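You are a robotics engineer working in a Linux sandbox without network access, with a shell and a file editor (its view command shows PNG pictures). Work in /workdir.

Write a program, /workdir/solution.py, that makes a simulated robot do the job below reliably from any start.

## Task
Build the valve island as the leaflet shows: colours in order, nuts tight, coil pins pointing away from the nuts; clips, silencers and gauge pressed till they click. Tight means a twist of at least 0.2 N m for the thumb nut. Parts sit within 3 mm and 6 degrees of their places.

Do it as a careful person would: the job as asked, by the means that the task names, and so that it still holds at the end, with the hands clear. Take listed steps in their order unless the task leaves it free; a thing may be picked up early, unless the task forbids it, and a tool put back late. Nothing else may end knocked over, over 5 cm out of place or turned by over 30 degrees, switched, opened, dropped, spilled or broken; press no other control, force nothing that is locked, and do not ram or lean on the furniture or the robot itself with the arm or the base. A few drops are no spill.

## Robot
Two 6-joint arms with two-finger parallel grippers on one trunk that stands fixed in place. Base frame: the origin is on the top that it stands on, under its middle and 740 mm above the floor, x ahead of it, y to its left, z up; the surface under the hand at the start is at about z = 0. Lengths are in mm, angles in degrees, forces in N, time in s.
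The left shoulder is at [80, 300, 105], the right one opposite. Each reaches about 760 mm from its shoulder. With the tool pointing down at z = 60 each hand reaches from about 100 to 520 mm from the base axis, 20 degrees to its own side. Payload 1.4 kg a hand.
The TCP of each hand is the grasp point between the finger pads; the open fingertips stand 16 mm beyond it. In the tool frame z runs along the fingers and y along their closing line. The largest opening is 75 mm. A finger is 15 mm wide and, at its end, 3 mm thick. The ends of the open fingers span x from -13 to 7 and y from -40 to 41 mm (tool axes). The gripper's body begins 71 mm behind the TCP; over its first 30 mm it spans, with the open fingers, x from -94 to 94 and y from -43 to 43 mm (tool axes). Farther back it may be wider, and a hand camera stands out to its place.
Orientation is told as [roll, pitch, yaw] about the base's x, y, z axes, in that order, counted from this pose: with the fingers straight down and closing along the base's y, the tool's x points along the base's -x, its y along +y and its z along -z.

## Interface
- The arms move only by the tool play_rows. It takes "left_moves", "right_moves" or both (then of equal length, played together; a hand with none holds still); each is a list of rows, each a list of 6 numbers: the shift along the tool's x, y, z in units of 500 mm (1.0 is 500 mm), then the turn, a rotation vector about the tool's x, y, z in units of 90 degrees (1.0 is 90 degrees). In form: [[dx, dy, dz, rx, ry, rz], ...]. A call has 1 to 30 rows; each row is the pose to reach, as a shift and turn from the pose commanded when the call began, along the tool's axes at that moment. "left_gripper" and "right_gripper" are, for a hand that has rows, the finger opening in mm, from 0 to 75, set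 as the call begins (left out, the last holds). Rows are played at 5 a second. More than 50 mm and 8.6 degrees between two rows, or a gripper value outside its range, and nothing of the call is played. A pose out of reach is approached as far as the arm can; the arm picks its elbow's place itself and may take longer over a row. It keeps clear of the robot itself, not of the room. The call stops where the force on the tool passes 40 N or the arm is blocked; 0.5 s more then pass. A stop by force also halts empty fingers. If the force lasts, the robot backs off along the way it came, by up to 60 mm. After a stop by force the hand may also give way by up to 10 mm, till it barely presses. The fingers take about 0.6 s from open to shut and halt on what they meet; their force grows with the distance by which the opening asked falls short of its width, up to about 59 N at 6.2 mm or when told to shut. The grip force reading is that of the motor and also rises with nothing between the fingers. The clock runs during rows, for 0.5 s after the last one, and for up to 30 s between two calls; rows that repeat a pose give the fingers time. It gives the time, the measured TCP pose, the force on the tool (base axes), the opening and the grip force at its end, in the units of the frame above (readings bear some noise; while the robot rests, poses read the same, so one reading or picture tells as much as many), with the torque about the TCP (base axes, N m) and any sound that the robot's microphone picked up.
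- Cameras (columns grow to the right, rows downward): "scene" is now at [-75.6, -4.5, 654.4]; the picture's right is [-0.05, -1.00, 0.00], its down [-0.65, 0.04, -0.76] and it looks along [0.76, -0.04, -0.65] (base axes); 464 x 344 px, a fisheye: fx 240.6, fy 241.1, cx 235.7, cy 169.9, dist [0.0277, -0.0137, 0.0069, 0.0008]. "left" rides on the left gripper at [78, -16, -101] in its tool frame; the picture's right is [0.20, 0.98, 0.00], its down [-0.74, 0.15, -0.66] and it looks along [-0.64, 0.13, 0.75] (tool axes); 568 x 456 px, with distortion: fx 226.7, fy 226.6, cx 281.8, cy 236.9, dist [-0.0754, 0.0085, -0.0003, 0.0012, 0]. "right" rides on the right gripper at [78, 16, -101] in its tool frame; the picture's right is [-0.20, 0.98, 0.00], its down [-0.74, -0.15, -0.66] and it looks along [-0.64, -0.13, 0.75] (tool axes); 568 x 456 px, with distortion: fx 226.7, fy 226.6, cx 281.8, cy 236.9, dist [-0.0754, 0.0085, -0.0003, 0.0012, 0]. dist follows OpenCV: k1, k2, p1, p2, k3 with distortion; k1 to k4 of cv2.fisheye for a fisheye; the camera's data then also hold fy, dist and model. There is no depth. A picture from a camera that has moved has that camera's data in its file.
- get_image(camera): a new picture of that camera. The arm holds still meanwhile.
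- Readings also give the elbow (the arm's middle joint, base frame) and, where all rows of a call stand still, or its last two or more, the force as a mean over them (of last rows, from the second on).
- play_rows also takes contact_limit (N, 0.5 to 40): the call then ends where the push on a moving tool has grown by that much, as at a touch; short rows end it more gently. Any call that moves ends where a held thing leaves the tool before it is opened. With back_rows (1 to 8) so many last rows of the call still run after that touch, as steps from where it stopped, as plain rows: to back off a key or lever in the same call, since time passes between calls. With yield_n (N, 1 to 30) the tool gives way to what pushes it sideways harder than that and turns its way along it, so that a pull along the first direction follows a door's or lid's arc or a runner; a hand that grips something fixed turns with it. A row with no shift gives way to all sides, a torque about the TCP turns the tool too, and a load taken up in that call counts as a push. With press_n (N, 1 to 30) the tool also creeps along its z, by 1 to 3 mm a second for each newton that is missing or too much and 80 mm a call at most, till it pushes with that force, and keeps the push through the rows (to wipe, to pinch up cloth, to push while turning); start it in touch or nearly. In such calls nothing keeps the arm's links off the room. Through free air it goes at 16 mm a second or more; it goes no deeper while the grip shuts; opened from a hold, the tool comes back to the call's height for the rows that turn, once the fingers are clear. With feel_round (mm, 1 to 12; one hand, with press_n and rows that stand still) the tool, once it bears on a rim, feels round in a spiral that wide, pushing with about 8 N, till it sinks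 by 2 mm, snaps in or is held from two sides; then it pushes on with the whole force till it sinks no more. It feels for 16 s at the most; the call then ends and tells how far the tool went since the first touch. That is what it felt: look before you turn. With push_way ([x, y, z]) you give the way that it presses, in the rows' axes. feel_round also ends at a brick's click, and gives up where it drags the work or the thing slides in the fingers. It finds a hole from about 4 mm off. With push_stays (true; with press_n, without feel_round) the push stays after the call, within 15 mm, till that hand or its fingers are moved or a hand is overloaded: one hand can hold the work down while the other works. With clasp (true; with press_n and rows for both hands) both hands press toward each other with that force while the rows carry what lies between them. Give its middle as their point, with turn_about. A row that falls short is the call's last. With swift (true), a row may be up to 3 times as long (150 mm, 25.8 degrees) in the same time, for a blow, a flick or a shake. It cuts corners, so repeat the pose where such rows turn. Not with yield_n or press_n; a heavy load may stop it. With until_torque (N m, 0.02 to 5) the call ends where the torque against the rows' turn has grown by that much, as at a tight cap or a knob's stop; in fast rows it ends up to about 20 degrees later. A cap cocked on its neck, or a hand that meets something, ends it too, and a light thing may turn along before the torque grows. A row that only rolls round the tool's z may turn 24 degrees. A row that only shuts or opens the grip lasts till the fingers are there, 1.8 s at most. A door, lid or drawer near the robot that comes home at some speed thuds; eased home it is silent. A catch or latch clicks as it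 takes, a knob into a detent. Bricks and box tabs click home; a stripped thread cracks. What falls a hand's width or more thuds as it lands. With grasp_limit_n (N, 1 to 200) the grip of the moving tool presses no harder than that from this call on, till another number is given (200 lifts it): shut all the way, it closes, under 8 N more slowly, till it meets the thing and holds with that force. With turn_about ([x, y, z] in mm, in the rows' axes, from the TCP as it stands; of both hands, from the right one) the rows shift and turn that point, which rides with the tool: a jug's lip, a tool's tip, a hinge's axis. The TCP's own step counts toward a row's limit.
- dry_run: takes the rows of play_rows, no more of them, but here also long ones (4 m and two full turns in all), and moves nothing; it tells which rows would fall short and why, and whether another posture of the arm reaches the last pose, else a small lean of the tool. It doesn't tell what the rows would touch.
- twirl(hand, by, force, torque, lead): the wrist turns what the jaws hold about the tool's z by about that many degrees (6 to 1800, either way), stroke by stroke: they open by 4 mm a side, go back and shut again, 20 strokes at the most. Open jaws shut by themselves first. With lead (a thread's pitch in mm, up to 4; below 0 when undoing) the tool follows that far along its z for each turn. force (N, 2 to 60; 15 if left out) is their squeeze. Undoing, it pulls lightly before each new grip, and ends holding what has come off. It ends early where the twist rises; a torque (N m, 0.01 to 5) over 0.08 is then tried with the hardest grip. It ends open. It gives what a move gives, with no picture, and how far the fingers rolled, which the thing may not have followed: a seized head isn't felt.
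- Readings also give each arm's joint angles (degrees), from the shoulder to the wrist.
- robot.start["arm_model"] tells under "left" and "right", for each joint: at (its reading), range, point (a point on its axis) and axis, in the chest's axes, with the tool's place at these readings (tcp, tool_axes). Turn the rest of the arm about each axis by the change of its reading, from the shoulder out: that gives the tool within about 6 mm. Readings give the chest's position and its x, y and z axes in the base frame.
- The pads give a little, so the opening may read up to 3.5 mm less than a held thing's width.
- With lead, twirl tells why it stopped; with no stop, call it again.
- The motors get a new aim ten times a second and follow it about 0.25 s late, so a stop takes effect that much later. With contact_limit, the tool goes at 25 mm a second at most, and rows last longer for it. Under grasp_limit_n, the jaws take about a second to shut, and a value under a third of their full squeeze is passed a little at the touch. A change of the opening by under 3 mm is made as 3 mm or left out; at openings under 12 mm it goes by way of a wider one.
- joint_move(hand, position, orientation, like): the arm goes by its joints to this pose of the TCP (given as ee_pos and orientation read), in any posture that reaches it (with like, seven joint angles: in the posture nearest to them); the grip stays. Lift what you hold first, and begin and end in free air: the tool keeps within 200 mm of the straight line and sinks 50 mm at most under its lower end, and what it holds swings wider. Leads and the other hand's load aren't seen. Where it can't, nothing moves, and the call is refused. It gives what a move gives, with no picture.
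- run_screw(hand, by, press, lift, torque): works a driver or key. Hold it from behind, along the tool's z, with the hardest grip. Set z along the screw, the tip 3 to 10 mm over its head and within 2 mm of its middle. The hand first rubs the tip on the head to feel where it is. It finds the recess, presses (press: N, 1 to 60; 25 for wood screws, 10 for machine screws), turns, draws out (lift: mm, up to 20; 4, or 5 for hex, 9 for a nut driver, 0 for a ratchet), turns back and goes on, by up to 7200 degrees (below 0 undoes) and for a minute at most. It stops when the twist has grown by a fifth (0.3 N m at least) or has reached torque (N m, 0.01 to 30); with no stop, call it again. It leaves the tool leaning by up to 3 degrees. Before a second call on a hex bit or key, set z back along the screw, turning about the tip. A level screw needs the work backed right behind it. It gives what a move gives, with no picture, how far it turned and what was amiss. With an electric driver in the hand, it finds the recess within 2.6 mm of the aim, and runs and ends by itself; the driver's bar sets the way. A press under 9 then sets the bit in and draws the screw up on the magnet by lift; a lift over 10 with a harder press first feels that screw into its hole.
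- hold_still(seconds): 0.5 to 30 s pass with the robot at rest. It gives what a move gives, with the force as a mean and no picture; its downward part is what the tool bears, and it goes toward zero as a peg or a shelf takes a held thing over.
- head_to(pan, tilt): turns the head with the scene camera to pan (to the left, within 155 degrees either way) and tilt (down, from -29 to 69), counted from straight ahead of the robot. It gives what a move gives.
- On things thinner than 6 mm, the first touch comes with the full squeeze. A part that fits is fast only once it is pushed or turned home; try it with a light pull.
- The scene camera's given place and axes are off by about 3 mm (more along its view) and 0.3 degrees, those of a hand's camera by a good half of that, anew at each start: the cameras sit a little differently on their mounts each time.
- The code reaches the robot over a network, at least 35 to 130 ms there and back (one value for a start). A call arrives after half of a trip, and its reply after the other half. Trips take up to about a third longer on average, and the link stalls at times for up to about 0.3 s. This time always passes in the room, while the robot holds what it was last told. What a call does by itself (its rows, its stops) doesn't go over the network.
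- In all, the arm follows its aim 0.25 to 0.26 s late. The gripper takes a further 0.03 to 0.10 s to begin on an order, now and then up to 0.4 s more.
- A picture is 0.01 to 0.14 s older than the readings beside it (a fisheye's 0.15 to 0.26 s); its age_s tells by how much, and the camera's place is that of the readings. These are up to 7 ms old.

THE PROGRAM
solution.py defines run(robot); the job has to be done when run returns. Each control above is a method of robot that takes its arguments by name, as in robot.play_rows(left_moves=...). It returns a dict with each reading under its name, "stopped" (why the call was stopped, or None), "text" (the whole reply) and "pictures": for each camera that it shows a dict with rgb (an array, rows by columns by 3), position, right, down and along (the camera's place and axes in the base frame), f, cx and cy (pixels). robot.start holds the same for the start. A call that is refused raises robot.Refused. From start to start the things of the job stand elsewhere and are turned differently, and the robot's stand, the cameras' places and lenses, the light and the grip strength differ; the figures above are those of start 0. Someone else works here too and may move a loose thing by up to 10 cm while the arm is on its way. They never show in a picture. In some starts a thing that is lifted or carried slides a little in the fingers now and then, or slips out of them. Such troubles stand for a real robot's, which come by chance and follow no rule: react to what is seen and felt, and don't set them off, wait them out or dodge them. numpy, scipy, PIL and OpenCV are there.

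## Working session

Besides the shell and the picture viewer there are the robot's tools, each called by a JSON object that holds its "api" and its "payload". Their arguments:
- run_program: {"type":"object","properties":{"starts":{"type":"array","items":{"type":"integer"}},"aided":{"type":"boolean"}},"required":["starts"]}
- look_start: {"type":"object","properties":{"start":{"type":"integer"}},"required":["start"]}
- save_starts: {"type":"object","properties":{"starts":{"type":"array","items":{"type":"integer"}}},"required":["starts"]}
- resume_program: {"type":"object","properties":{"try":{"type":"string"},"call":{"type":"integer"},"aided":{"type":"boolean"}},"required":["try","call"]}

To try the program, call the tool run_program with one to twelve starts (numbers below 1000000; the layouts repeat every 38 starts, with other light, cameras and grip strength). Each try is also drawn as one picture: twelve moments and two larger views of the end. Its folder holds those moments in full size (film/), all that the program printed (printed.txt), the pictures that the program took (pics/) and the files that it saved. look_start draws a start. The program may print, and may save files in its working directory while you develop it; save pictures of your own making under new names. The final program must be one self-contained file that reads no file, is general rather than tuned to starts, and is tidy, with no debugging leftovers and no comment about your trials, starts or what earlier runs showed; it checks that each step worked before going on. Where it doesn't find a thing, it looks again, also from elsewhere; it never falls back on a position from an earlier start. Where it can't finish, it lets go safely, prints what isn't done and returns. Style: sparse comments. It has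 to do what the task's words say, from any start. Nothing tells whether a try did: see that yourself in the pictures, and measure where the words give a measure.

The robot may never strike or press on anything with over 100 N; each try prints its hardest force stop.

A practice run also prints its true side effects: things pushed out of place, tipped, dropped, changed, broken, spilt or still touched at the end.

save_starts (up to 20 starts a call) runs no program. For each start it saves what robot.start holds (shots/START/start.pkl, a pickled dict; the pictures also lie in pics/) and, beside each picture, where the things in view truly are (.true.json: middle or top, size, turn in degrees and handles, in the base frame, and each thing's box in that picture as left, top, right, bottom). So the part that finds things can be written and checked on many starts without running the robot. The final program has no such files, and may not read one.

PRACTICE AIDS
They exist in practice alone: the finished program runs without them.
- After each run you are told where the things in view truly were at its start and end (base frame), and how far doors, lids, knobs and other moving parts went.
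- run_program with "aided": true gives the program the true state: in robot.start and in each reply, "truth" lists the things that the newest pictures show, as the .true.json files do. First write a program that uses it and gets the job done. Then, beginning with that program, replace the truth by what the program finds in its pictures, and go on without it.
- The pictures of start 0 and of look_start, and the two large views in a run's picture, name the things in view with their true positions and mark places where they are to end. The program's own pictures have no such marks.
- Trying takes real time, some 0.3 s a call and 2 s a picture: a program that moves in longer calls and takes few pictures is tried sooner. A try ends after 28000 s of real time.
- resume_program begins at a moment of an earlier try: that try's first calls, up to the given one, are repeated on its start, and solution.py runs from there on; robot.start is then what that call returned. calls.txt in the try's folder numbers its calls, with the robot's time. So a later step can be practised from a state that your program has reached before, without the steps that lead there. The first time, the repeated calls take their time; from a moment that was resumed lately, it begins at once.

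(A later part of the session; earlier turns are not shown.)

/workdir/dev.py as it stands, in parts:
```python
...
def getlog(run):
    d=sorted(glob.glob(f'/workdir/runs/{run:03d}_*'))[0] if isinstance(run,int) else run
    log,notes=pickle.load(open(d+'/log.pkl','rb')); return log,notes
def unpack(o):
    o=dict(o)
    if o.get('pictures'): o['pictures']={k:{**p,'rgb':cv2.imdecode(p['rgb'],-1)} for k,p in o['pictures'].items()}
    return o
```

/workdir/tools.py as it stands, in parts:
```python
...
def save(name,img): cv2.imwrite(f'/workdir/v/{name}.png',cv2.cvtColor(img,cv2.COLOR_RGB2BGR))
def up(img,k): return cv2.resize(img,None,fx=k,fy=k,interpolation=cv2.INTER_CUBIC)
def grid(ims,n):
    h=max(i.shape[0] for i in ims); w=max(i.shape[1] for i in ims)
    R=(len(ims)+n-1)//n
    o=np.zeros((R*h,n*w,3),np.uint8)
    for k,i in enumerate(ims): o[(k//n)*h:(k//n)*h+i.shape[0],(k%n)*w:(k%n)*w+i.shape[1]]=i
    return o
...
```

```bash
cd /workdir && cat src/i_detect.py src/f_bench.py dev.py tools.py | cut -c1-170; ls runs/009_start4 runs/009_start4/pics | head -60
```

```text
# ---------------------------------------------------------------- finding loose parts

# paint, share, mean tone and its deviations, once the mat has been brought to its usual colour
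TONES = np.array([
    (MAT, 1.0, 2.72, -0.325, -0.22, 0.10, 0.025, 0.02), (MAT, 0.15, 2.52, -0.31, -0.22, 0.10, 0.04, 0.03),
    (STEEL, 0.8, 2.90, -0.11, -0.115, 0.12, 0.035, 0.03), (STEEL, 0.2, 2.60, -0.15, -0.14, 0.15, 0.06, 0.04),
    (DARK, 0.6, 2.30, -0.12, -0.10, 0.15, 0.06, 0.04), (DARK, 0.4, 2.10, -0.24, -0.18, 0.15, 0.08, 0.06),
    (RED, 1.0, 2.55, 0.55, -0.18, 0.20, 0.20, 0.05), (BLUE, 1.0, 2.55, -0.48, 0.28, 0.20, 0.06, 0.12),
    (GREEN, 0.85, 2.54, -0.70, -0.45, 0.18, 0.10, 0.055), (GREEN, 0.15, 2.75, -0.50, -0.34, 0.08, 0.06, 0.04),
    (YELLOW, 0.5, 2.85, 0.02, -1.00, 0.07, 0.05, 0.28), (YELLOW, 0.35, 2.58, -0.05, -0.95, 0.10, 0.07, 0.28),
    (YELLOW, 0.15, 3.02, -0.08, -0.35, 0.06, 0.04, 0.20), (BRASS, 0.45, 2.70, 0.04, -0.65, 0.08, 0.04, 0.10),
    (BRASS, 0.4, 2.45, -0.10, -0.63, 0.09, 0.07, 0.12), (BRASS, 0.15, 2.93, -0.04, -0.40, 0.09, 0.05, 0.20),
    (WHITE, 0.55, 2.98, -0.10, -0.11, 0.10, 0.035, 0.03), (WHITE, 0.45, 2.65, -0.16, -0.15, 0.13, 0.05, 0.04),
    (MIRROR, 0.6, 2.57, -0.30, -0.22, 0.10, 0.05, 0.035), (MIRROR, 0.4, 2.70, -0.13, -0.13, 0.25, 0.06, 0.05),
    (HOLE, 1.0, 2.05, -0.25, -0.30, 0.20, 0.40, 0.30)], np.float32)
GRAIN = 2.0


def paint_gains(tones):
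    """For each paint, how much better it explains a pixel than bare mat does, from -1 to 1."""
    squares = (((tones[..., None, :] - TONES[:, 2:5]) / TONES[:, 5:]) ** 2).sum(-1)
    odds = TONES[:, 1] / TONES[:, 5:].prod(1) / (1 + squares / 6) ** 4.5
    odds = odds @ (TONES[:, :1] == np.arange(len(PAINT))).astype(np.float32)
    fitness = np.log(0.05 + odds / odds.max(-1, keepdims=True))
    return (fitness - fitness[..., :1]) / 3


def patch_points(centre, ray, rows, columns):
    right = unit(np.cross(ray, EZ + 1e-4 * EX))
    down = np.cross(ray, right)
    i, j = np.mgrid[-rows:rows + 1, -columns:columns + 1] * GRAIN
    return centre + i[..., None] * down + j[..., None] * right


@functools.lru_cache(maxsize=None)
def template(kind, rest, yaw, slope, distance):
    """The paints of a part seen from the -x side: which they are, and a mask for each."""
    pose, ray = rz(yaw) @ kind.rests[rest], ry(slope)[:3, 0]
    centre, half = apply(pose, kind.shape.middle), int(kind.shape.radius * 1.1 / GRAIN) + 1
    eye = centre - distance * ray
    points = patch_points(centre, ray, half, half)
    paint = cast([(kind.shape, pose)], eye, unit(points.reshape(-1, 3) - eye))[1].reshape(points.shape[:2])
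    a, b = (int(half - np.abs(k - half).max()) for k in np.nonzero(paint))
    paint = paint[a:len(paint) - a, b:len(paint) - b]
    paints = np.unique(paint[paint > 0])
    return paints, (paint[..., None] == paints).astype(np.float32), centre


class Part:
    def __init__(self, kind, rest, pose, quality=1.0, distance=0.0):
        self.kind, self.rest, self.pose, self.quality, self.distance = kind, rest, pose, quality, distance
        self.trust, self.seen_by, self.failures = quality, None, 0

    @property
    def body(self):
        return self.kind.shape, self.pose

    @property
    def centre(self):
        return apply(self.pose, self.kind.shape.middle)


def spread_about(T, deviations):
    """Covariance in a body's own axes, from deviations along the axes of T (given in the body's frame)."""
    A = np.zeros((6, 6))
    A[:3, :3] = A[3:, 3:] = T[:3, :3]
    A[:3, 3:] = np.radians(np.cross(T[:3, 3], T[:3, :3].T).T)
    return A @ np.diag(np.square(deviations)) @ A.T


def lying_spread(kind, pose, along, up, tilt, yaw):
    """Covariance, in its own axes, of a part that lies on the bench."""
    return spread_about(inv(pose) @ shift(apply(pose, kind.shape.middle)), (along, along, up, tilt, tilt, yaw))


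class Finder:
    """Explains what isn't mat in a view by parts. screens: bodies that are known and may hide things."""

    def __init__(self, view, screens, bounds, reach):
        self.view, self.screens, self.eye = view, screens, view.pose[:3, 3]
        self.rgb = (view.rgb * (PAINT[MAT] / mat_colour(view))).astype(np.float32)
        grid = np.stack(np.meshgrid(*(np.arange(1, n, 3) for n in view.size)), -1)
        spots = view.at_height(grid, 0.0)
        clear = ((spots[:, :2] > bounds[:, 0] + 8) & (spots[:, :2] < bounds[:, 1] - 8)).all(1)
        clear &= norm(spots - self.eye, axis=1) < reach
        clear[clear] = cast(screens, self.eye, unit(spots[clear] - self.eye))[2] < 0
        clear = cv2.resize(clear.reshape(grid.shape[:2]).astype(np.uint8), None, fx=3, fy=3, interpolation=0)
        clear = np.pad(clear, (0, 3), 'edge')[:view.size[1], :view.size[0]]
        self.clear = cv2.erode(clear, np.ones((5, 5) if view.fisheye else (9, 9))) * (view.blind == 0)
        self.clear[self.rgb.max(2) < 4] = 0
        off = tone(cv2.GaussianBlur(self.rgb, None, 0.6)) - tone(PAINT[MAT])
        self.odd = ((norm(off[..., 1:], axis=2) > 0.12) | (off[..., 0] < -0.36)).astype(np.uint8)

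    def sees(self, part):
        """The share of a part that would be in plain sight."""
        pixels = self.view.pixels(apply(part.pose, part.kind.shape.rims[::4, 0]))
        return float((self.view.inside(pixels) & (nearest(self.clear, pixels) > 0)).mean())

    def parts(self, kinds, near=None, within=np.inf, any_way=False):
        found, free = [], self.clear.copy()
        count, labels = cv2.connectedComponents(cv2.dilate(self.odd * free, np.ones((3, 3))))
        for label in range(1, count):
            blob = (labels == label).astype(np.uint8)
            for _ in range(4):
                pixels = np.argwhere(cv2.erode(blob * self.odd * free, np.ones((2, 2))))[:, ::-1]
                if len(pixels) < 4:
                    break
                spots = self.view.at_height(pixels[::len(pixels) // 200 + 1], 12.0)
                area = len(pixels) * (norm(spots.mean(0) - self.eye) / self.view.focus[0]) ** 2
                if area < 50 or (near is not None and norm(spots[:, :2] - near[:2], axis=1).min() > within):
                    break
                part = self.explain(spots, blob, free, kinds, any_way)
                if part is None:
                    break
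                found.append(part)
                free *= 1 - self.cover(part)
        return found

    def cover(self, part):
        mask = np.zeros_like(self.clear)
        for solid in part.kind.shape.solids:
            outline = self.view.pixels(apply(part.pose, solid['spots']))
            cv2.fillConvexPoly(mask, cv2.convexHull(np.rint(outline).astype(np.int32)), 1)
        return cv2.dilate(mask, np.ones((3, 3) if self.view.fisheye else (7, 7)))

    def explain(self, spots, blob, free, kinds, any_way):
        centre = np.median(spots, 0)
        ray, distance = unit(centre - self.eye), norm(centre - self.eye)
        half = int(min(norm(spots - centre, axis=1).max() + 62, 150) / GRAIN)
        points = patch_points(centre, ray, half, half)
        pixels = self.view.pixels(points)
        known = self.view.inside(pixels, 1) & (nearest(free, pixels) > 0)
        gains = paint_gains(tone(sample(self.rgb, pixels))) * known[..., None]
        own = nearest(cv2.dilate(blob, np.ones((5, 5))), pixels) > 0
        gains = np.where(own[..., None], gains, np.minimum(gains, 0.1)).astype(np.float32)
        amounts = np.maximum(gains[own], 0).sum(0)
        kinds = [k for k in kinds if amounts[k.paint] > 0.2 * amounts.max()]
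        angles = int(round(angle(ray, ray * (1, 1, 0)) / 10)) * 10, 200 if distance < 270 else 380 if distance < 550 else 800
        best = None
        for unusual in (False, True):
            guesses = [g for kind in kinds for rest in range(len(kind.rests)) if (rest >= kind.usual) == unusual
                       for g in self.match(kind, rest, gains, points, bearing(ray), angles)]
            for _, kind, rest, pose in sorted(guesses, key=lambda g: -g[0])[:5]:
                worth, part = self.judge(kind, rest, pose, gains, points, known)
                worth *= 0.9 if unusual else 1.0
                if best is None or worth > best[0]:
                    best = worth, part
            if not any_way and (self.view.fisheye or best and best[1].quality > 0.55):
                break
        return best[1] if best and best[0] > 12 and best[1].quality > 0.2 else None

    def match(self, kind, rest, gains, points, heading, angles):
        found = []
        for yaw in kind.yaws(rest, 20):
            paints, masks, centre = template(kind, rest, yaw, *angles)
            scores = cv2.matchTemplate(np.ascontiguousarray(gains[..., paints[:4]]),
                                       np.ascontiguousarray(masks[..., :4]), cv2.TM_CCORR)
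            _, score, _, (j, i) = cv2.minMaxLoc(scores)
            way = points[i + len(masks) // 2, j + masks.shape[1] // 2] - self.eye
            spot = self.eye + way * (centre[2] - self.eye[2]) / min(way[2], -1.0)
            found.append((score, yaw, shift(spot[0], spot[1]) @ rz(heading + yaw) @ kind.rests[rest]))
        found.sort(key=lambda f: -f[0])
        other = [f for f in found if abs(wrap(f[1] - found[0][1])) > 60]
        return [(score, kind, rest, pose) for score, _, pose in found[:1] + other[:2]]

    def judge(self, kind, rest, pose, gains, points, known):
        reaches = (2, 1.5, 1.5) if self.view.fisheye else (6, 4, 3, 2)
        fit = Fit(self.view, kind.shape, pose, lying_spread(kind, pose, 6, 1.5, 0.5, 12), self.screens, reaches)
        paint = cast([(kind.shape, fit.pose)], self.eye, unit(points.reshape(-1, 3) - self.eye))[1]
        cells = np.flatnonzero(paint)
        score = gains.reshape(len(paint), -1)[cells, paint[cells]].sum()
        telling = paint[cells] != MIRROR
        shown = known.ravel()[cells][telling].sum()
        quality = min(score / (shown + 0.25 * (telling.sum() - shown) + 1), 1.0) * np.sqrt(fit.score)
        part = Part(kind, rest, fit.pose, quality, norm(fit.pose[:3, 3] - self.eye))
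        return score * (0.5 + 0.5 * fit.score), part


# ---------------------------------------------------------------- the bench

CELL, PLAN_X, PLAN_Y = 3.0, np.arange(-150, 800, 3.0), np.arange(-950, 950, 3.0)
SPOTS = np.array(list(itertools.product(range(-25, 700, 25), range(-900, 901, 25), [0.0])))


def plan_view(view, z):
    """The picture as seen from above at height z (rows along x), and where it has data."""
    points = np.stack([*np.meshgrid(PLAN_X, PLAN_Y, indexing='ij'), np.full((len(PLAN_X), len(PLAN_Y)), z)], -1)
    pixels = view.pixels(points)
    return sample(view.rgb, pixels), view.inside(pixels)


def guess_poses(view, shape, z, yaws, count=3):
    """Likely poses of a shape that lies flat, from its look at height z."""
    plan = tone(plan_view(view, z)[0]).astype(np.float32)
    half = int(shape.radius / CELL) + 8
    grid = (np.stack(np.mgrid[-half:half + 1, -half:half + 1], -1) * CELL).reshape(-1, 2)
    eye = np.array([0, 0, 1e4])
    paint = shape.cast(eye, unit(np.c_[grid, np.full(len(grid), z)] - eye))[1].reshape(2 * half + 1, -1)
    look = tone(PAINT[np.where(paint == MIRROR, STEEL, paint)]).astype(np.float32)
    plan = cv2.copyMakeBorder(plan, half, half, half, half, cv2.BORDER_REPLICATE)
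    found = []
    for yaw in yaws:
        turned = cv2.warpAffine(look, cv2.getRotationMatrix2D((half, half), float(yaw), 1), look.shape[:2],
                                borderMode=cv2.BORDER_REPLICATE)
        rows, columns = (np.flatnonzero((norm(turned - turned[0, 0], axis=2) > 0.05).any(k)) for k in (1, 0))
        a, b = max(rows[0] - 8, 0), max(columns[0] - 8, 0)
        match = cv2.matchTemplate(plan[a:plan.shape[0] - a, b:plan.shape[1] - b],
                                  turned[a:len(turned) - a, b:len(turned) - b], cv2.TM_CCOEFF_NORMED)
        for _ in range(count):
            _, score, _, (j, i) = cv2.minMaxLoc(match)
            found.append((score, shift(PLAN_X[i], PLAN_Y[j]) @ rz(yaw)))
            cv2.circle(match, (j, i), 8, -1, -1)
    return [pose for _, pose in sorted(found, key=lambda f: -f[0])[:2 * count]]


def find_manifold(view):
    fits = [Fit(view, MANIFOLD, pose, [15, 15, 1, 0.1, 0.1, 5], reaches=(4, 3, 2, 1.5, 1.5))
            for pose in guess_poses(view, MANIFOLD, DECK, range(-30, 31, 5))]
    return max(fits, key=lambda fit: fit.score)


def mat_colour(view):
    """The mat's colour: the commonest green in the picture."""
    tones = tone(view.rgb[view.blind == 0])
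    green = (tones[:, 1] < -0.12) & (tones[:, 2] < -0.03) & (tones[:, 0] > 2.2)
    return np.median(view.rgb[view.blind == 0][green], 0) if green.sum() > 500 else PAINT[MAT]


def find_mat(views):
    """The mat's bounds along x and y."""
    mat = 0
    for view in views:
        plan, known = plan_view(view, 0.0)
        mat = mat + known * (norm((tone(plan) - tone(mat_colour(view)))[..., 1:], axis=2) < 0.13)
    mat = cv2.morphologyEx((mat > 0).astype(np.uint8), cv2.MORPH_OPEN, np.ones((5, 5)))
    rows, columns = (np.flatnonzero(mat.sum(k) > 40) for k in (1, 0))
    return np.array([PLAN_X[rows[[0, -1]]], PLAN_Y[columns[[0, -1]]]])


def find_leaflet(view, manifold):
    fits = [Fit(view, LEAFLET, manifold @ shift(x, y, 4) @ ry(30), [25, 25, 25, 3, 0.5, 3], reaches=(6, 4, 3, 2))
            for x in (150, 180) for y in range(-120, 121, 30)]
    return max(fits, key=lambda fit: fit.score)


def find_rail(view):
    fits = [Fit(view, RAIL, pose @ shift(0, y), [12, 12, 1, 0.1, 0.1, 5], reaches=(3, 2, 1.5))
            for pose in guess_poses(view, RAIL, 19.0, range(-10, 11, 5)) for y in (-16, 0, 16)]
    return max(fits, key=lambda fit: fit.score)
import glob, sys
from tools import *
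for f in sorted(glob.glob('/workdir/src/[a-y]_*.py')): exec(compile(open(f).read(),f,'exec'))
np.set_printoptions(precision=2,suppress=True,linewidth=200)
def draw(view,items,k=3,margin=15,flip=True,crop=True,rgb=None):
    """items: (shape,pose,others) or Fit"""
    im=up(np.clip(view.rgb if rgb is None else rgb,0,255).astype(np.uint8),k); allp=[]
    for it in items:
        if isinstance(it,Fit):
            if not hasattr(it,'edges'): continue
            px=view.pixels(apply(it.pose,it.edges.points)); g=it.good
        else:
            e=Edges(view,*it); px=e.pixels; g=np.ones(len(px))*.7
        allp.append(px)
        for p,q in zip(px,g): cv2.circle(im,tuple(np.rint(((p+.5)*k-.5)*4).astype(int)),4,(0,255,255) if q>.5 else (255,0,255),-1,cv2.LINE_AA,2)
    if crop and allp and len(np.concatenate(allp)):
        p=np.concatenate(allp); a=np.maximum(p.min(0)-margin,0)*k; b=(p.max(0)+margin)*k
        im=im[int(a[1]):int(b[1]),int(a[0]):int(b[0])]
    return np.ascontiguousarray(im[::-1,::-1] if flip and not view.fisheye else im)
def bundle(make,par,views,poses,spread,fixed=(),reaches=(6,5,4,3,3,2,2,2),others=None,sig=3.):
    """fit shape parameters and one pose per view"""
    names=[k for k in par if k not in fixed]; par=dict(par); p0=dict(par); poses=list(poses); guess=list(poses); n=len(names)
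    for reach in reaches:
        sh=make(par); shs=[make({**par,k:par[k]+1e-3}) for k in names]
        rows=[]
        for i,v in enumerate(views):
            ot=others[i] if others else ()
            poses[i]=Fit(v,sh,guess[i],spread,ot,(reach,),start=poses[i]).pose
            e=Edges(v,sh,poses[i],ot); off,tr=e.match(v,e.pixels,reach); eye=apply(inv(poses[i]),v.pose[:3,3])
            J=np.zeros((len(off),n+6*len(views)))
            for j,s in enumerate(shs):
                pts=s.outline(eye)[0]
                if len(pts)==len(sh.outline(eye)[0]): J[:,j]=((v.pixels(apply(poses[i],pts[e.ids]))-e.pixels)*e.normals).sum(1)*1e3
            for j,d in enumerate(np.eye(6)): J[:,n+6*i+j]=((v.pixels(apply(nudge(poses[i],.01*d),e.points))-e.pixels)*e.normals).sum(1)*100
            rows.append((J,off,tr*e.weight))
        J,off,w0=[np.concatenate(x) for x in zip(*rows)]
        J[np.abs(J).max(1)>60]=0
        pr=np.r_[np.full(n,1/sig**2),np.tile(1/np.array(spread,float)**2,len(views))]
        dr=np.r_[[par[k]-p0[k] for k in names],np.concatenate([gap(g,p) for g,p in zip(guess,poses)])]
        st=np.zeros(J.shape[1])
        for width in np.linspace(reach,max(reach/3,.7),6):
            w=w0/(1+((off-J@st)/width)**2)**2/.25
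            H=J.T@(w[:,None]*J)+np.diag(pr); st=np.linalg.solve(H,J.T@(w*off)-pr*dr)
        for j,k in enumerate(names): par[k]+=st[j]
        poses=[nudge(p,st[n+6*i:n+6*i+6]) for i,p in enumerate(poses)]
    sd=np.sqrt(np.diag(np.linalg.inv(H)))
    print('  '.join(f'{k}={par[k]:.2f}({sd[j]:.2f})' for j,k in enumerate(names)),'| med',np.median(np.abs(off-J@st)[w0>.3]).round(2))
    return par,poses
def gba(items,par,sig,reaches=(6,5,4,3,3,2,2,2),show=True):
    """items: list of (view, fn(par)->(shape,pose), names of parameters that matter, keep(points)->mask)"""
    names=list(par); par=dict(par); p0=dict(par)
    for reach in reaches:
        rows=[]
        for v,fn,use,keep in items:
            sh,T=fn(par); e=Edges(v,sh,T); off,tr=e.match(v,e.pixels,reach); J=np.zeros((len(off),len(names)))
            n0=len(sh.outline(np.ones(3))[0])
            for k in use:
                s2,T2=fn({**par,k:par[k]+1e-3}); pts=s2.outline(apply(inv(T2),v.pose[:3,3]))[0]
                if len(pts)==n0: J[:,names.index(k)]=((v.pixels(apply(T2,pts[e.ids]))-e.pixels)*e.normals).sum(1)*1e3
            rows.append((J,off,tr*e.weight*(keep(e) if keep else 1)))
        J,off,w0=[np.concatenate(x) for x in zip(*rows)]
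        pr=np.array([1/sig(k)**2 for k in names]); dr=np.array([par[k]-p0[k] for k in names]); st=np.zeros(len(names))
        for width in np.linspace(reach,max(reach/3,.7),6):
            w=w0/(1+((off-J@st)/width)**2)**2/.25
            H=J.T@(w[:,None]*J)+np.diag(pr); st=np.linalg.solve(H,J.T@(w*off)-pr*dr)
        for j,k in enumerate(names): par[k]+=st[j]
    sd=np.sqrt(np.diag(np.linalg.inv(H)))
    if show: print('  '.join(f'{k}={par[k]:.2f}({sd[j]:.2f})' for j,k in enumerate(names) if k[0]!='_'),'| med',np.median(np.abs(off-J@st)[w0>.3]).round(2))
    return par
def getlog(run):
    d=sorted(glob.glob(f'/workdir/runs/{run:03d}_*'))[0] if isinstance(run,int) else run
    log,notes=pickle.load(open(d+'/log.pkl','rb')); return log,notes
def unpack(o):
    o=dict(o)
    if o.get('pictures'): o['pictures']={k:{**p,'rgb':cv2.imdecode(p['rgb'],-1)} for k,p in o['pictures'].items()}
    return o
import pickle, json, numpy as np, cv2
def load(n): return pickle.load(open(f'/workdir/shots/{n}/start.pkl','rb'))
def save(name,img): cv2.imwrite(f'/workdir/v/{name}.png',cv2.cvtColor(img,cv2.COLOR_RGB2BGR))
def up(img,k): return cv2.resize(img,None,fx=k,fy=k,interpolation=cv2.INTER_CUBIC)
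def grid(ims,n):
    h=max(i.shape[0] for i in ims); w=max(i.shape[1] for i in ims)
    R=(len(ims)+n-1)//n
    o=np.zeros((R*h,n*w,3),np.uint8)
    for k,i in enumerate(ims): o[(k//n)*h:(k//n)*h+i.shape[0],(k%n)*w:(k%n)*w+i.shape[1]]=i
    return o
def plot(series,w=600,h=300,title='',line=False):
    im=np.full((h,w,3),255,np.uint8)
    xs=np.concatenate([np.asarray(s[0],float) for s in series]); ys=np.concatenate([np.asarray(s[1],float) for s in series])
    x0,x1,y0,y1=xs.min(),xs.max()+1e-9,ys.min(),ys.max()+1e-9
    f=lambda x,y:(int(45+(x-x0)/(x1-x0)*(w-55)),int(h-20-(y-y0)/(y1-y0)*(h-40)))
    for t in np.linspace(0,1,5):
        x=x0+t*(x1-x0); y=y0+t*(y1-y0)
        cv2.line(im,f(x,y0),f(x,y1),(225,)*3); cv2.line(im,f(x0,y),f(x1,y),(225,)*3)
        cv2.putText(im,'%.3g'%x,(f(x,y0)[0]-20,h-5),0,.35,(0,0,0)); cv2.putText(im,'%.3g'%y,(2,f(x0,y)[1]),0,.35,(0,0,0))
    cols=[(200,0,0),(0,0,220),(0,150,0),(200,120,0),(150,0,150),(0,150,150)]
    for k,s in enumerate(series):
        pts=[f(x,y) for x,y in zip(s[0],s[1])]
        for p in pts: cv2.circle(im,p,2,cols[k%6],-1)
        if line: cv2.polylines(im,[np.array(pts)],False,cols[k%6])
    cv2.putText(im,title,(50,12),0,.45,(0,0,0))
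    return im
runs/009_start4:
calls.txt
film
film.png
log.pkl
pics
printed.txt
solution.py

runs/009_start4/pics:
000_left.json
000_left.png
000_right.json
000_right.png
000_scene.json
000_scene.png
003_scene.json
003_scene.png
006_scene.json
006_scene.png
015_scene.json
015_scene.png
018_scene.json
018_scene.png
021_left.json
021_left.png
024_left.json
024_left.png
027_left.json
027_left.png
030_left.json
030_left.png
034_right.json
034_right.png
037_right.json
037_right.png
040_right.json
040_right.png
042_right.json
042_right.png
046_left.json
046_left.png
049_left.json
049_left.png
056_left.json
056_left.png
064_left.json
064_left.png
066_left.json
066_left.png
076_left.json
076_left.png
079_left.json
079_left.png
083_left.json
083_left.png
086_left.json
086_left.png
091_left.json
091_left.png
```

```bash
cd /workdir && cat runs/009_start4/printed.txt | cut -c1-330; tail -42 runs/009_start4/calls.txt | cut -c1-140
```

```text
-1 mat [ -40.  735. -437.  760.] 2 ['black co0.5', 'black co0.6', 'blue val0.2', 'blue val0.3', 'blue val0.7', 'clip0.9', 'clip0.9', 'clip0.9', 'clip0.9', 'gauge0.8', 'green co0.6', 'green co0.8', 'red valv0.9', 'silencer0.2', 'silencer0.6', 'silencer0.8', 'silver v0.2', 'silver v0.6', 'silver v0.9', 'thumb nu0.7', 'thumb nu0.9'
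-1 left [-0.7 -0.6  0.   2.2  2.3  0.9  8.7  0.  -0.6]
-1 right [-0.1 -0.1 -0.6 -1.4  1.7  1.7 -7.   0.1 -0.6]
158 == blue valve on station 1 left lean -10 w 32.0
-1 hover 0.89 0.86 [-3.   1.1 50.9  0.4 -0.  -0.4] was [-2.7  0.4 50.5] hand [ 0.8 -0.1  0.1]
-1 hover 0.89 0.85 [-0.8  0.2 48.4  0.4 -0.1  0.4] was [-0.1 -0.1 48.1] hand [-0.3  0.4 -0.2]
-1 hover 0.89 0.86 [-0.8 -0.6 49.4 -0.1  0.   0.1] was [-0.8 -0.2 49.5] hand [ 0.1 -0.1  0.1]
-1 hover 0.89 0.86 [-1.   0.  49.1  0.1 -0.2  0.2] was [-0.8 -0.2 49.1] hand [-0.1  0.1 -0.1]
189 down [ 0.4 -0.4 33.5 -0.3 -0.1 -0.3] [0.9 0.5 2.1]
-1 entry 0.87 0.87 [ 0.7  0.2 33.7 -0.6 -0.1 -0.2] was [ 0.2 -0.4 33. ] hand [ 0.2 -0.2  0.1]
193 seat [ 0.2  1.2  0.6 -0.3 -0.2  0. ] [ 1.4 -1.3 -2.5] None 
194 press 4 [-0.1  0.2 -0.2 -0.1 -0.1 -0.1] [-0.4  0.6  3.6] None 
196 press 8 [-0.1  0.8 -0.6  0.1 -0.   0.1] [ 1.7 -1.1  7.1] None 
-1 home 0.85 0.87 [ 0.2  0.1 -0.1  0.1 -0.1  0.1] was [0.2 0.9 0.2] hand [-0.   0.1 -0.1]
-1 after 0.93 [-0.   0.1  0.   0.2  0.1  0.1]
215 == thumb nut on station 1 left lean 0 w 24.5
-1 hover 0.90 0.86 [-0.2  0.3 24.3 -0.4  0.1  0. ] was [ 0.4  0.2 22.5] hand [-0.7  1.4  0.2]
-1 hover 0.90 0.85 [-0.2  0.  18.   0.3 -0.   0. ] was [ 0.2  0.2 18.4] hand [ 0.1 -0.1 -0.3]
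227 down [ 1.2 -0.1  4.3 -0.2 -0.   0. ] [ 2.3 -0.3  5.3]
-1 entry 0.89 0.86 [ 1.   0.3  4.7  0.9 -0.   0. ] was [ 0.8 -0.2  4.5] hand [ 0.4 -0.3 -1.3]
292 twirl [  2.8  -3.1 -22.   -0.3  -1.8   0. ] None fingers rolled: 113.0 | strokes: 5
352 twirl [ -2.2 -15.9 -34.4   2.4  -1.1   0. ] the grip shut on nothing fingers rolled: 1.0 | strokes: 1 | stopped: the grip shut on nothing
354 twirl [ -3.5 -17.  -34.7   3.1  -0.7   0. ] the jaws are shut, and hold nothing fingers rolled: 0.0 | strokes: 0 | stopped: the jaws are shut, and hold nothing
-1 after 0.84 [ 0.1 -0.8  4.   0.   0.1 -0. ]
calls 107 real 475 cpu 76
65 177.0 s play_rows
66 177.1 s get_image
67 179.7 s play_rows
68 182.2 s play_rows
69 182.3 s get_image
70 185.0 s play_rows
71 187.4 s play_rows
72 188.8 s play_rows
73 188.9 s get_image
74 192.7 s play_rows
75 194.3 s play_rows
76 195.9 s play_rows
77 196.9 s play_rows
78 197.0 s get_image
79 198.4 s play_rows
80 199.8 s play_rows
81 199.9 s get_image
82 201.9 s play_rows
83 203.9 s play_rows
84 204.1 s get_image
85 208.6 s play_rows
86 208.7 s get_image
87 209.7 s play_rows
88 212.7 s play_rows
89 214.0 s play_rows
90 215.2 s play_rows
91 219.9 s play_rows
92 220.0 s get_image
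93 222.6 s play_rows
94 225.0 s play_rows
95 225.2 s get_image
96 226.8 s play_rows
97 226.9 s get_image
98 292.0 s twirl
99 292.1 s get_image
100 352.1 s twirl
101 352.2 s get_image
102 354.4 s twirl
103 354.5 s get_image
104 355.7 s play_rows
105 357.1 s play_rows
106 357.2 s get_image
```

View /workdir/runs/009_start4/film.png

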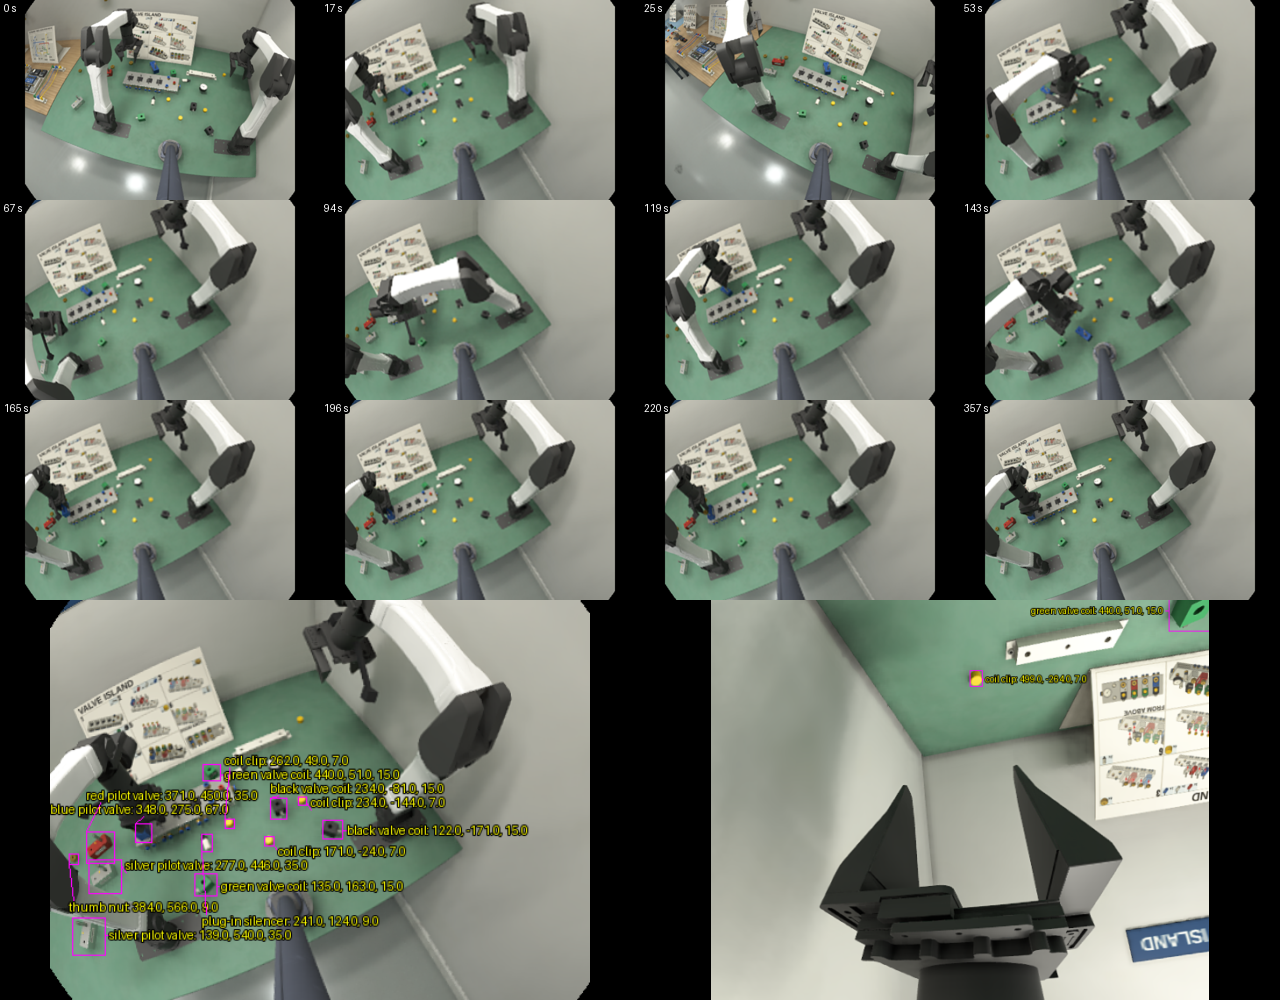

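```bash
cd /workdir && cat > an23.py <<'E'
from dev import *
log,notes=getlog(9)
for i in (96,98,100): print(log[i][0],log[i][2]['text']); print()
ims=[]
for i in (95,97,99,101,106):
    o=unpack(log[i][2]); ims.append(o['pictures']['left']['rgb'][::-1,::-1][100:400,130:440].copy())
save('a',grid([up(i,1.5) if 0 else i for i in ims],5))
E
python an23.py
```

```text
play_rows time: 226.8
left_ee_pos: [326.6, 272.5, 87.8]
left_orientation: [-2.3, -2.7, 0.4]
left_force: [2.3, -0.3, 5.3]
left_wrist_torque: [-0.07, 0.19, -0.02]
left_width: 24.5
left_gripper_force: 52.4
left_joint angles: [3.9, 6.5, 0.0, 105.7, 64.8, 87.9, 4.3]
left_elbow: [110.0, 297.0, 367.1]
right_ee_pos: [346.6, -303.7, 261.4]
right_orientation: [-0.4, -33.1, -1.5]
right_force: [1.7, 0.5, 1.4]
right_wrist_torque: [-0.05, -0.09, -0.1]
right_width: 74.9
right_gripper_force: 0.0
right_joint angles: [-0.3, -10.6, 0.0, 85.3, 72.2, 91.1, 1.0]
right_elbow: [32.0, -300.2, 365.0]
left joints allow a turn about the tool's z of: [130.0, -120.0]
chest position: [0.0, -0.1, 105.2]
chest axes: [[1.0, 0.0, 0.0], [0.0, 1.0, 0.0], [0.0, 0.0, 1.0]]
head pan, tilt: [-28.1, 60.0]

twirl time: 292.0
left_ee_pos: [324.8, 265.4, 62.7]
left_orientation: [2.2, -0.7, -133.3]
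left_force: [-0.3, 1.4, 2.4]
left_mean force: [-0.09, 1.17, 2.85]
left_wrist_torque: [0.05, 0.07, -0.07]
left_width: 74.5
left_gripper_force: 0.0
left_joint angles: [14.8, -5.8, 0.0, 124.3, 59.9, 88.4, -118.5]
left_elbow: [54.0, 302.1, 367.9]
right_ee_pos: [345.4, -303.5, 261.6]
right_orientation: [-0.3, -33.0, -1.4]
right_force: [0.5, -0.5, 0.8]
right_mean force: [0.71, 0.4, 0.16]
right_wrist_torque: [-0.06, -0.08, -0.05]
right_width: 74.9
right_gripper_force: 0.0
right_joint angles: [-0.3, -10.7, 0.0, 85.4, 72.3, 90.9, 0.9]
right_elbow: [31.0, -299.9, 364.0]
chest position: [0.0, -0.1, 105.2]
chest axes: [[1.0, 0.0, 0.0], [0.0, 1.0, 0.0], [0.0, 0.0, 1.0]]
head pan, tilt: [-28.1, 60.0]
fingers rolled: 113.0
strokes: 5

twirl time: 352.1
left_ee_pos: [320.8, 252.0, 48.8]
left_orientation: [-0.2, -3.4, -107.2]
left_force: [-5.1, 0.8, 2.2]
left_mean force: [-5.87, 0.55, 1.47]
left_wrist_torque: [0.03, 0.11, 0.2]
left_width: 27.7
left_gripper_force: 16.7
left_joint angles: [17.8, 0.9, 0.0, 120.8, 58.5, 86.6, -89.3]
left_elbow: [82.9, 292.9, 369.0]
right_ee_pos: [344.7, -303.5, 261.5]
right_orientation: [-0.2, -32.9, -1.4]
right_force: [0.5, 0.5, 1.0]
right_mean force: [0.57, 0.3, 0.12]
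right_wrist_torque: [-0.02, -0.04, -0.06]
right_width: 74.9
right_gripper_force: 0.0
right_joint angles: [-0.3, -10.8, 0.0, 85.4, 72.4, 90.8, 0.9]
right_elbow: [31.0, -299.9, 364.0]
chest position: [0.0, -0.1, 105.2]
chest axes: [[1.0, 0.0, 0.0], [0.0, 1.0, 0.0], [0.0, 0.0, 1.0]]
head pan, tilt: [-28.1, 60.0]
fingers rolled: 1.0
strokes: 1
stopped: the grip shut on nothing
```

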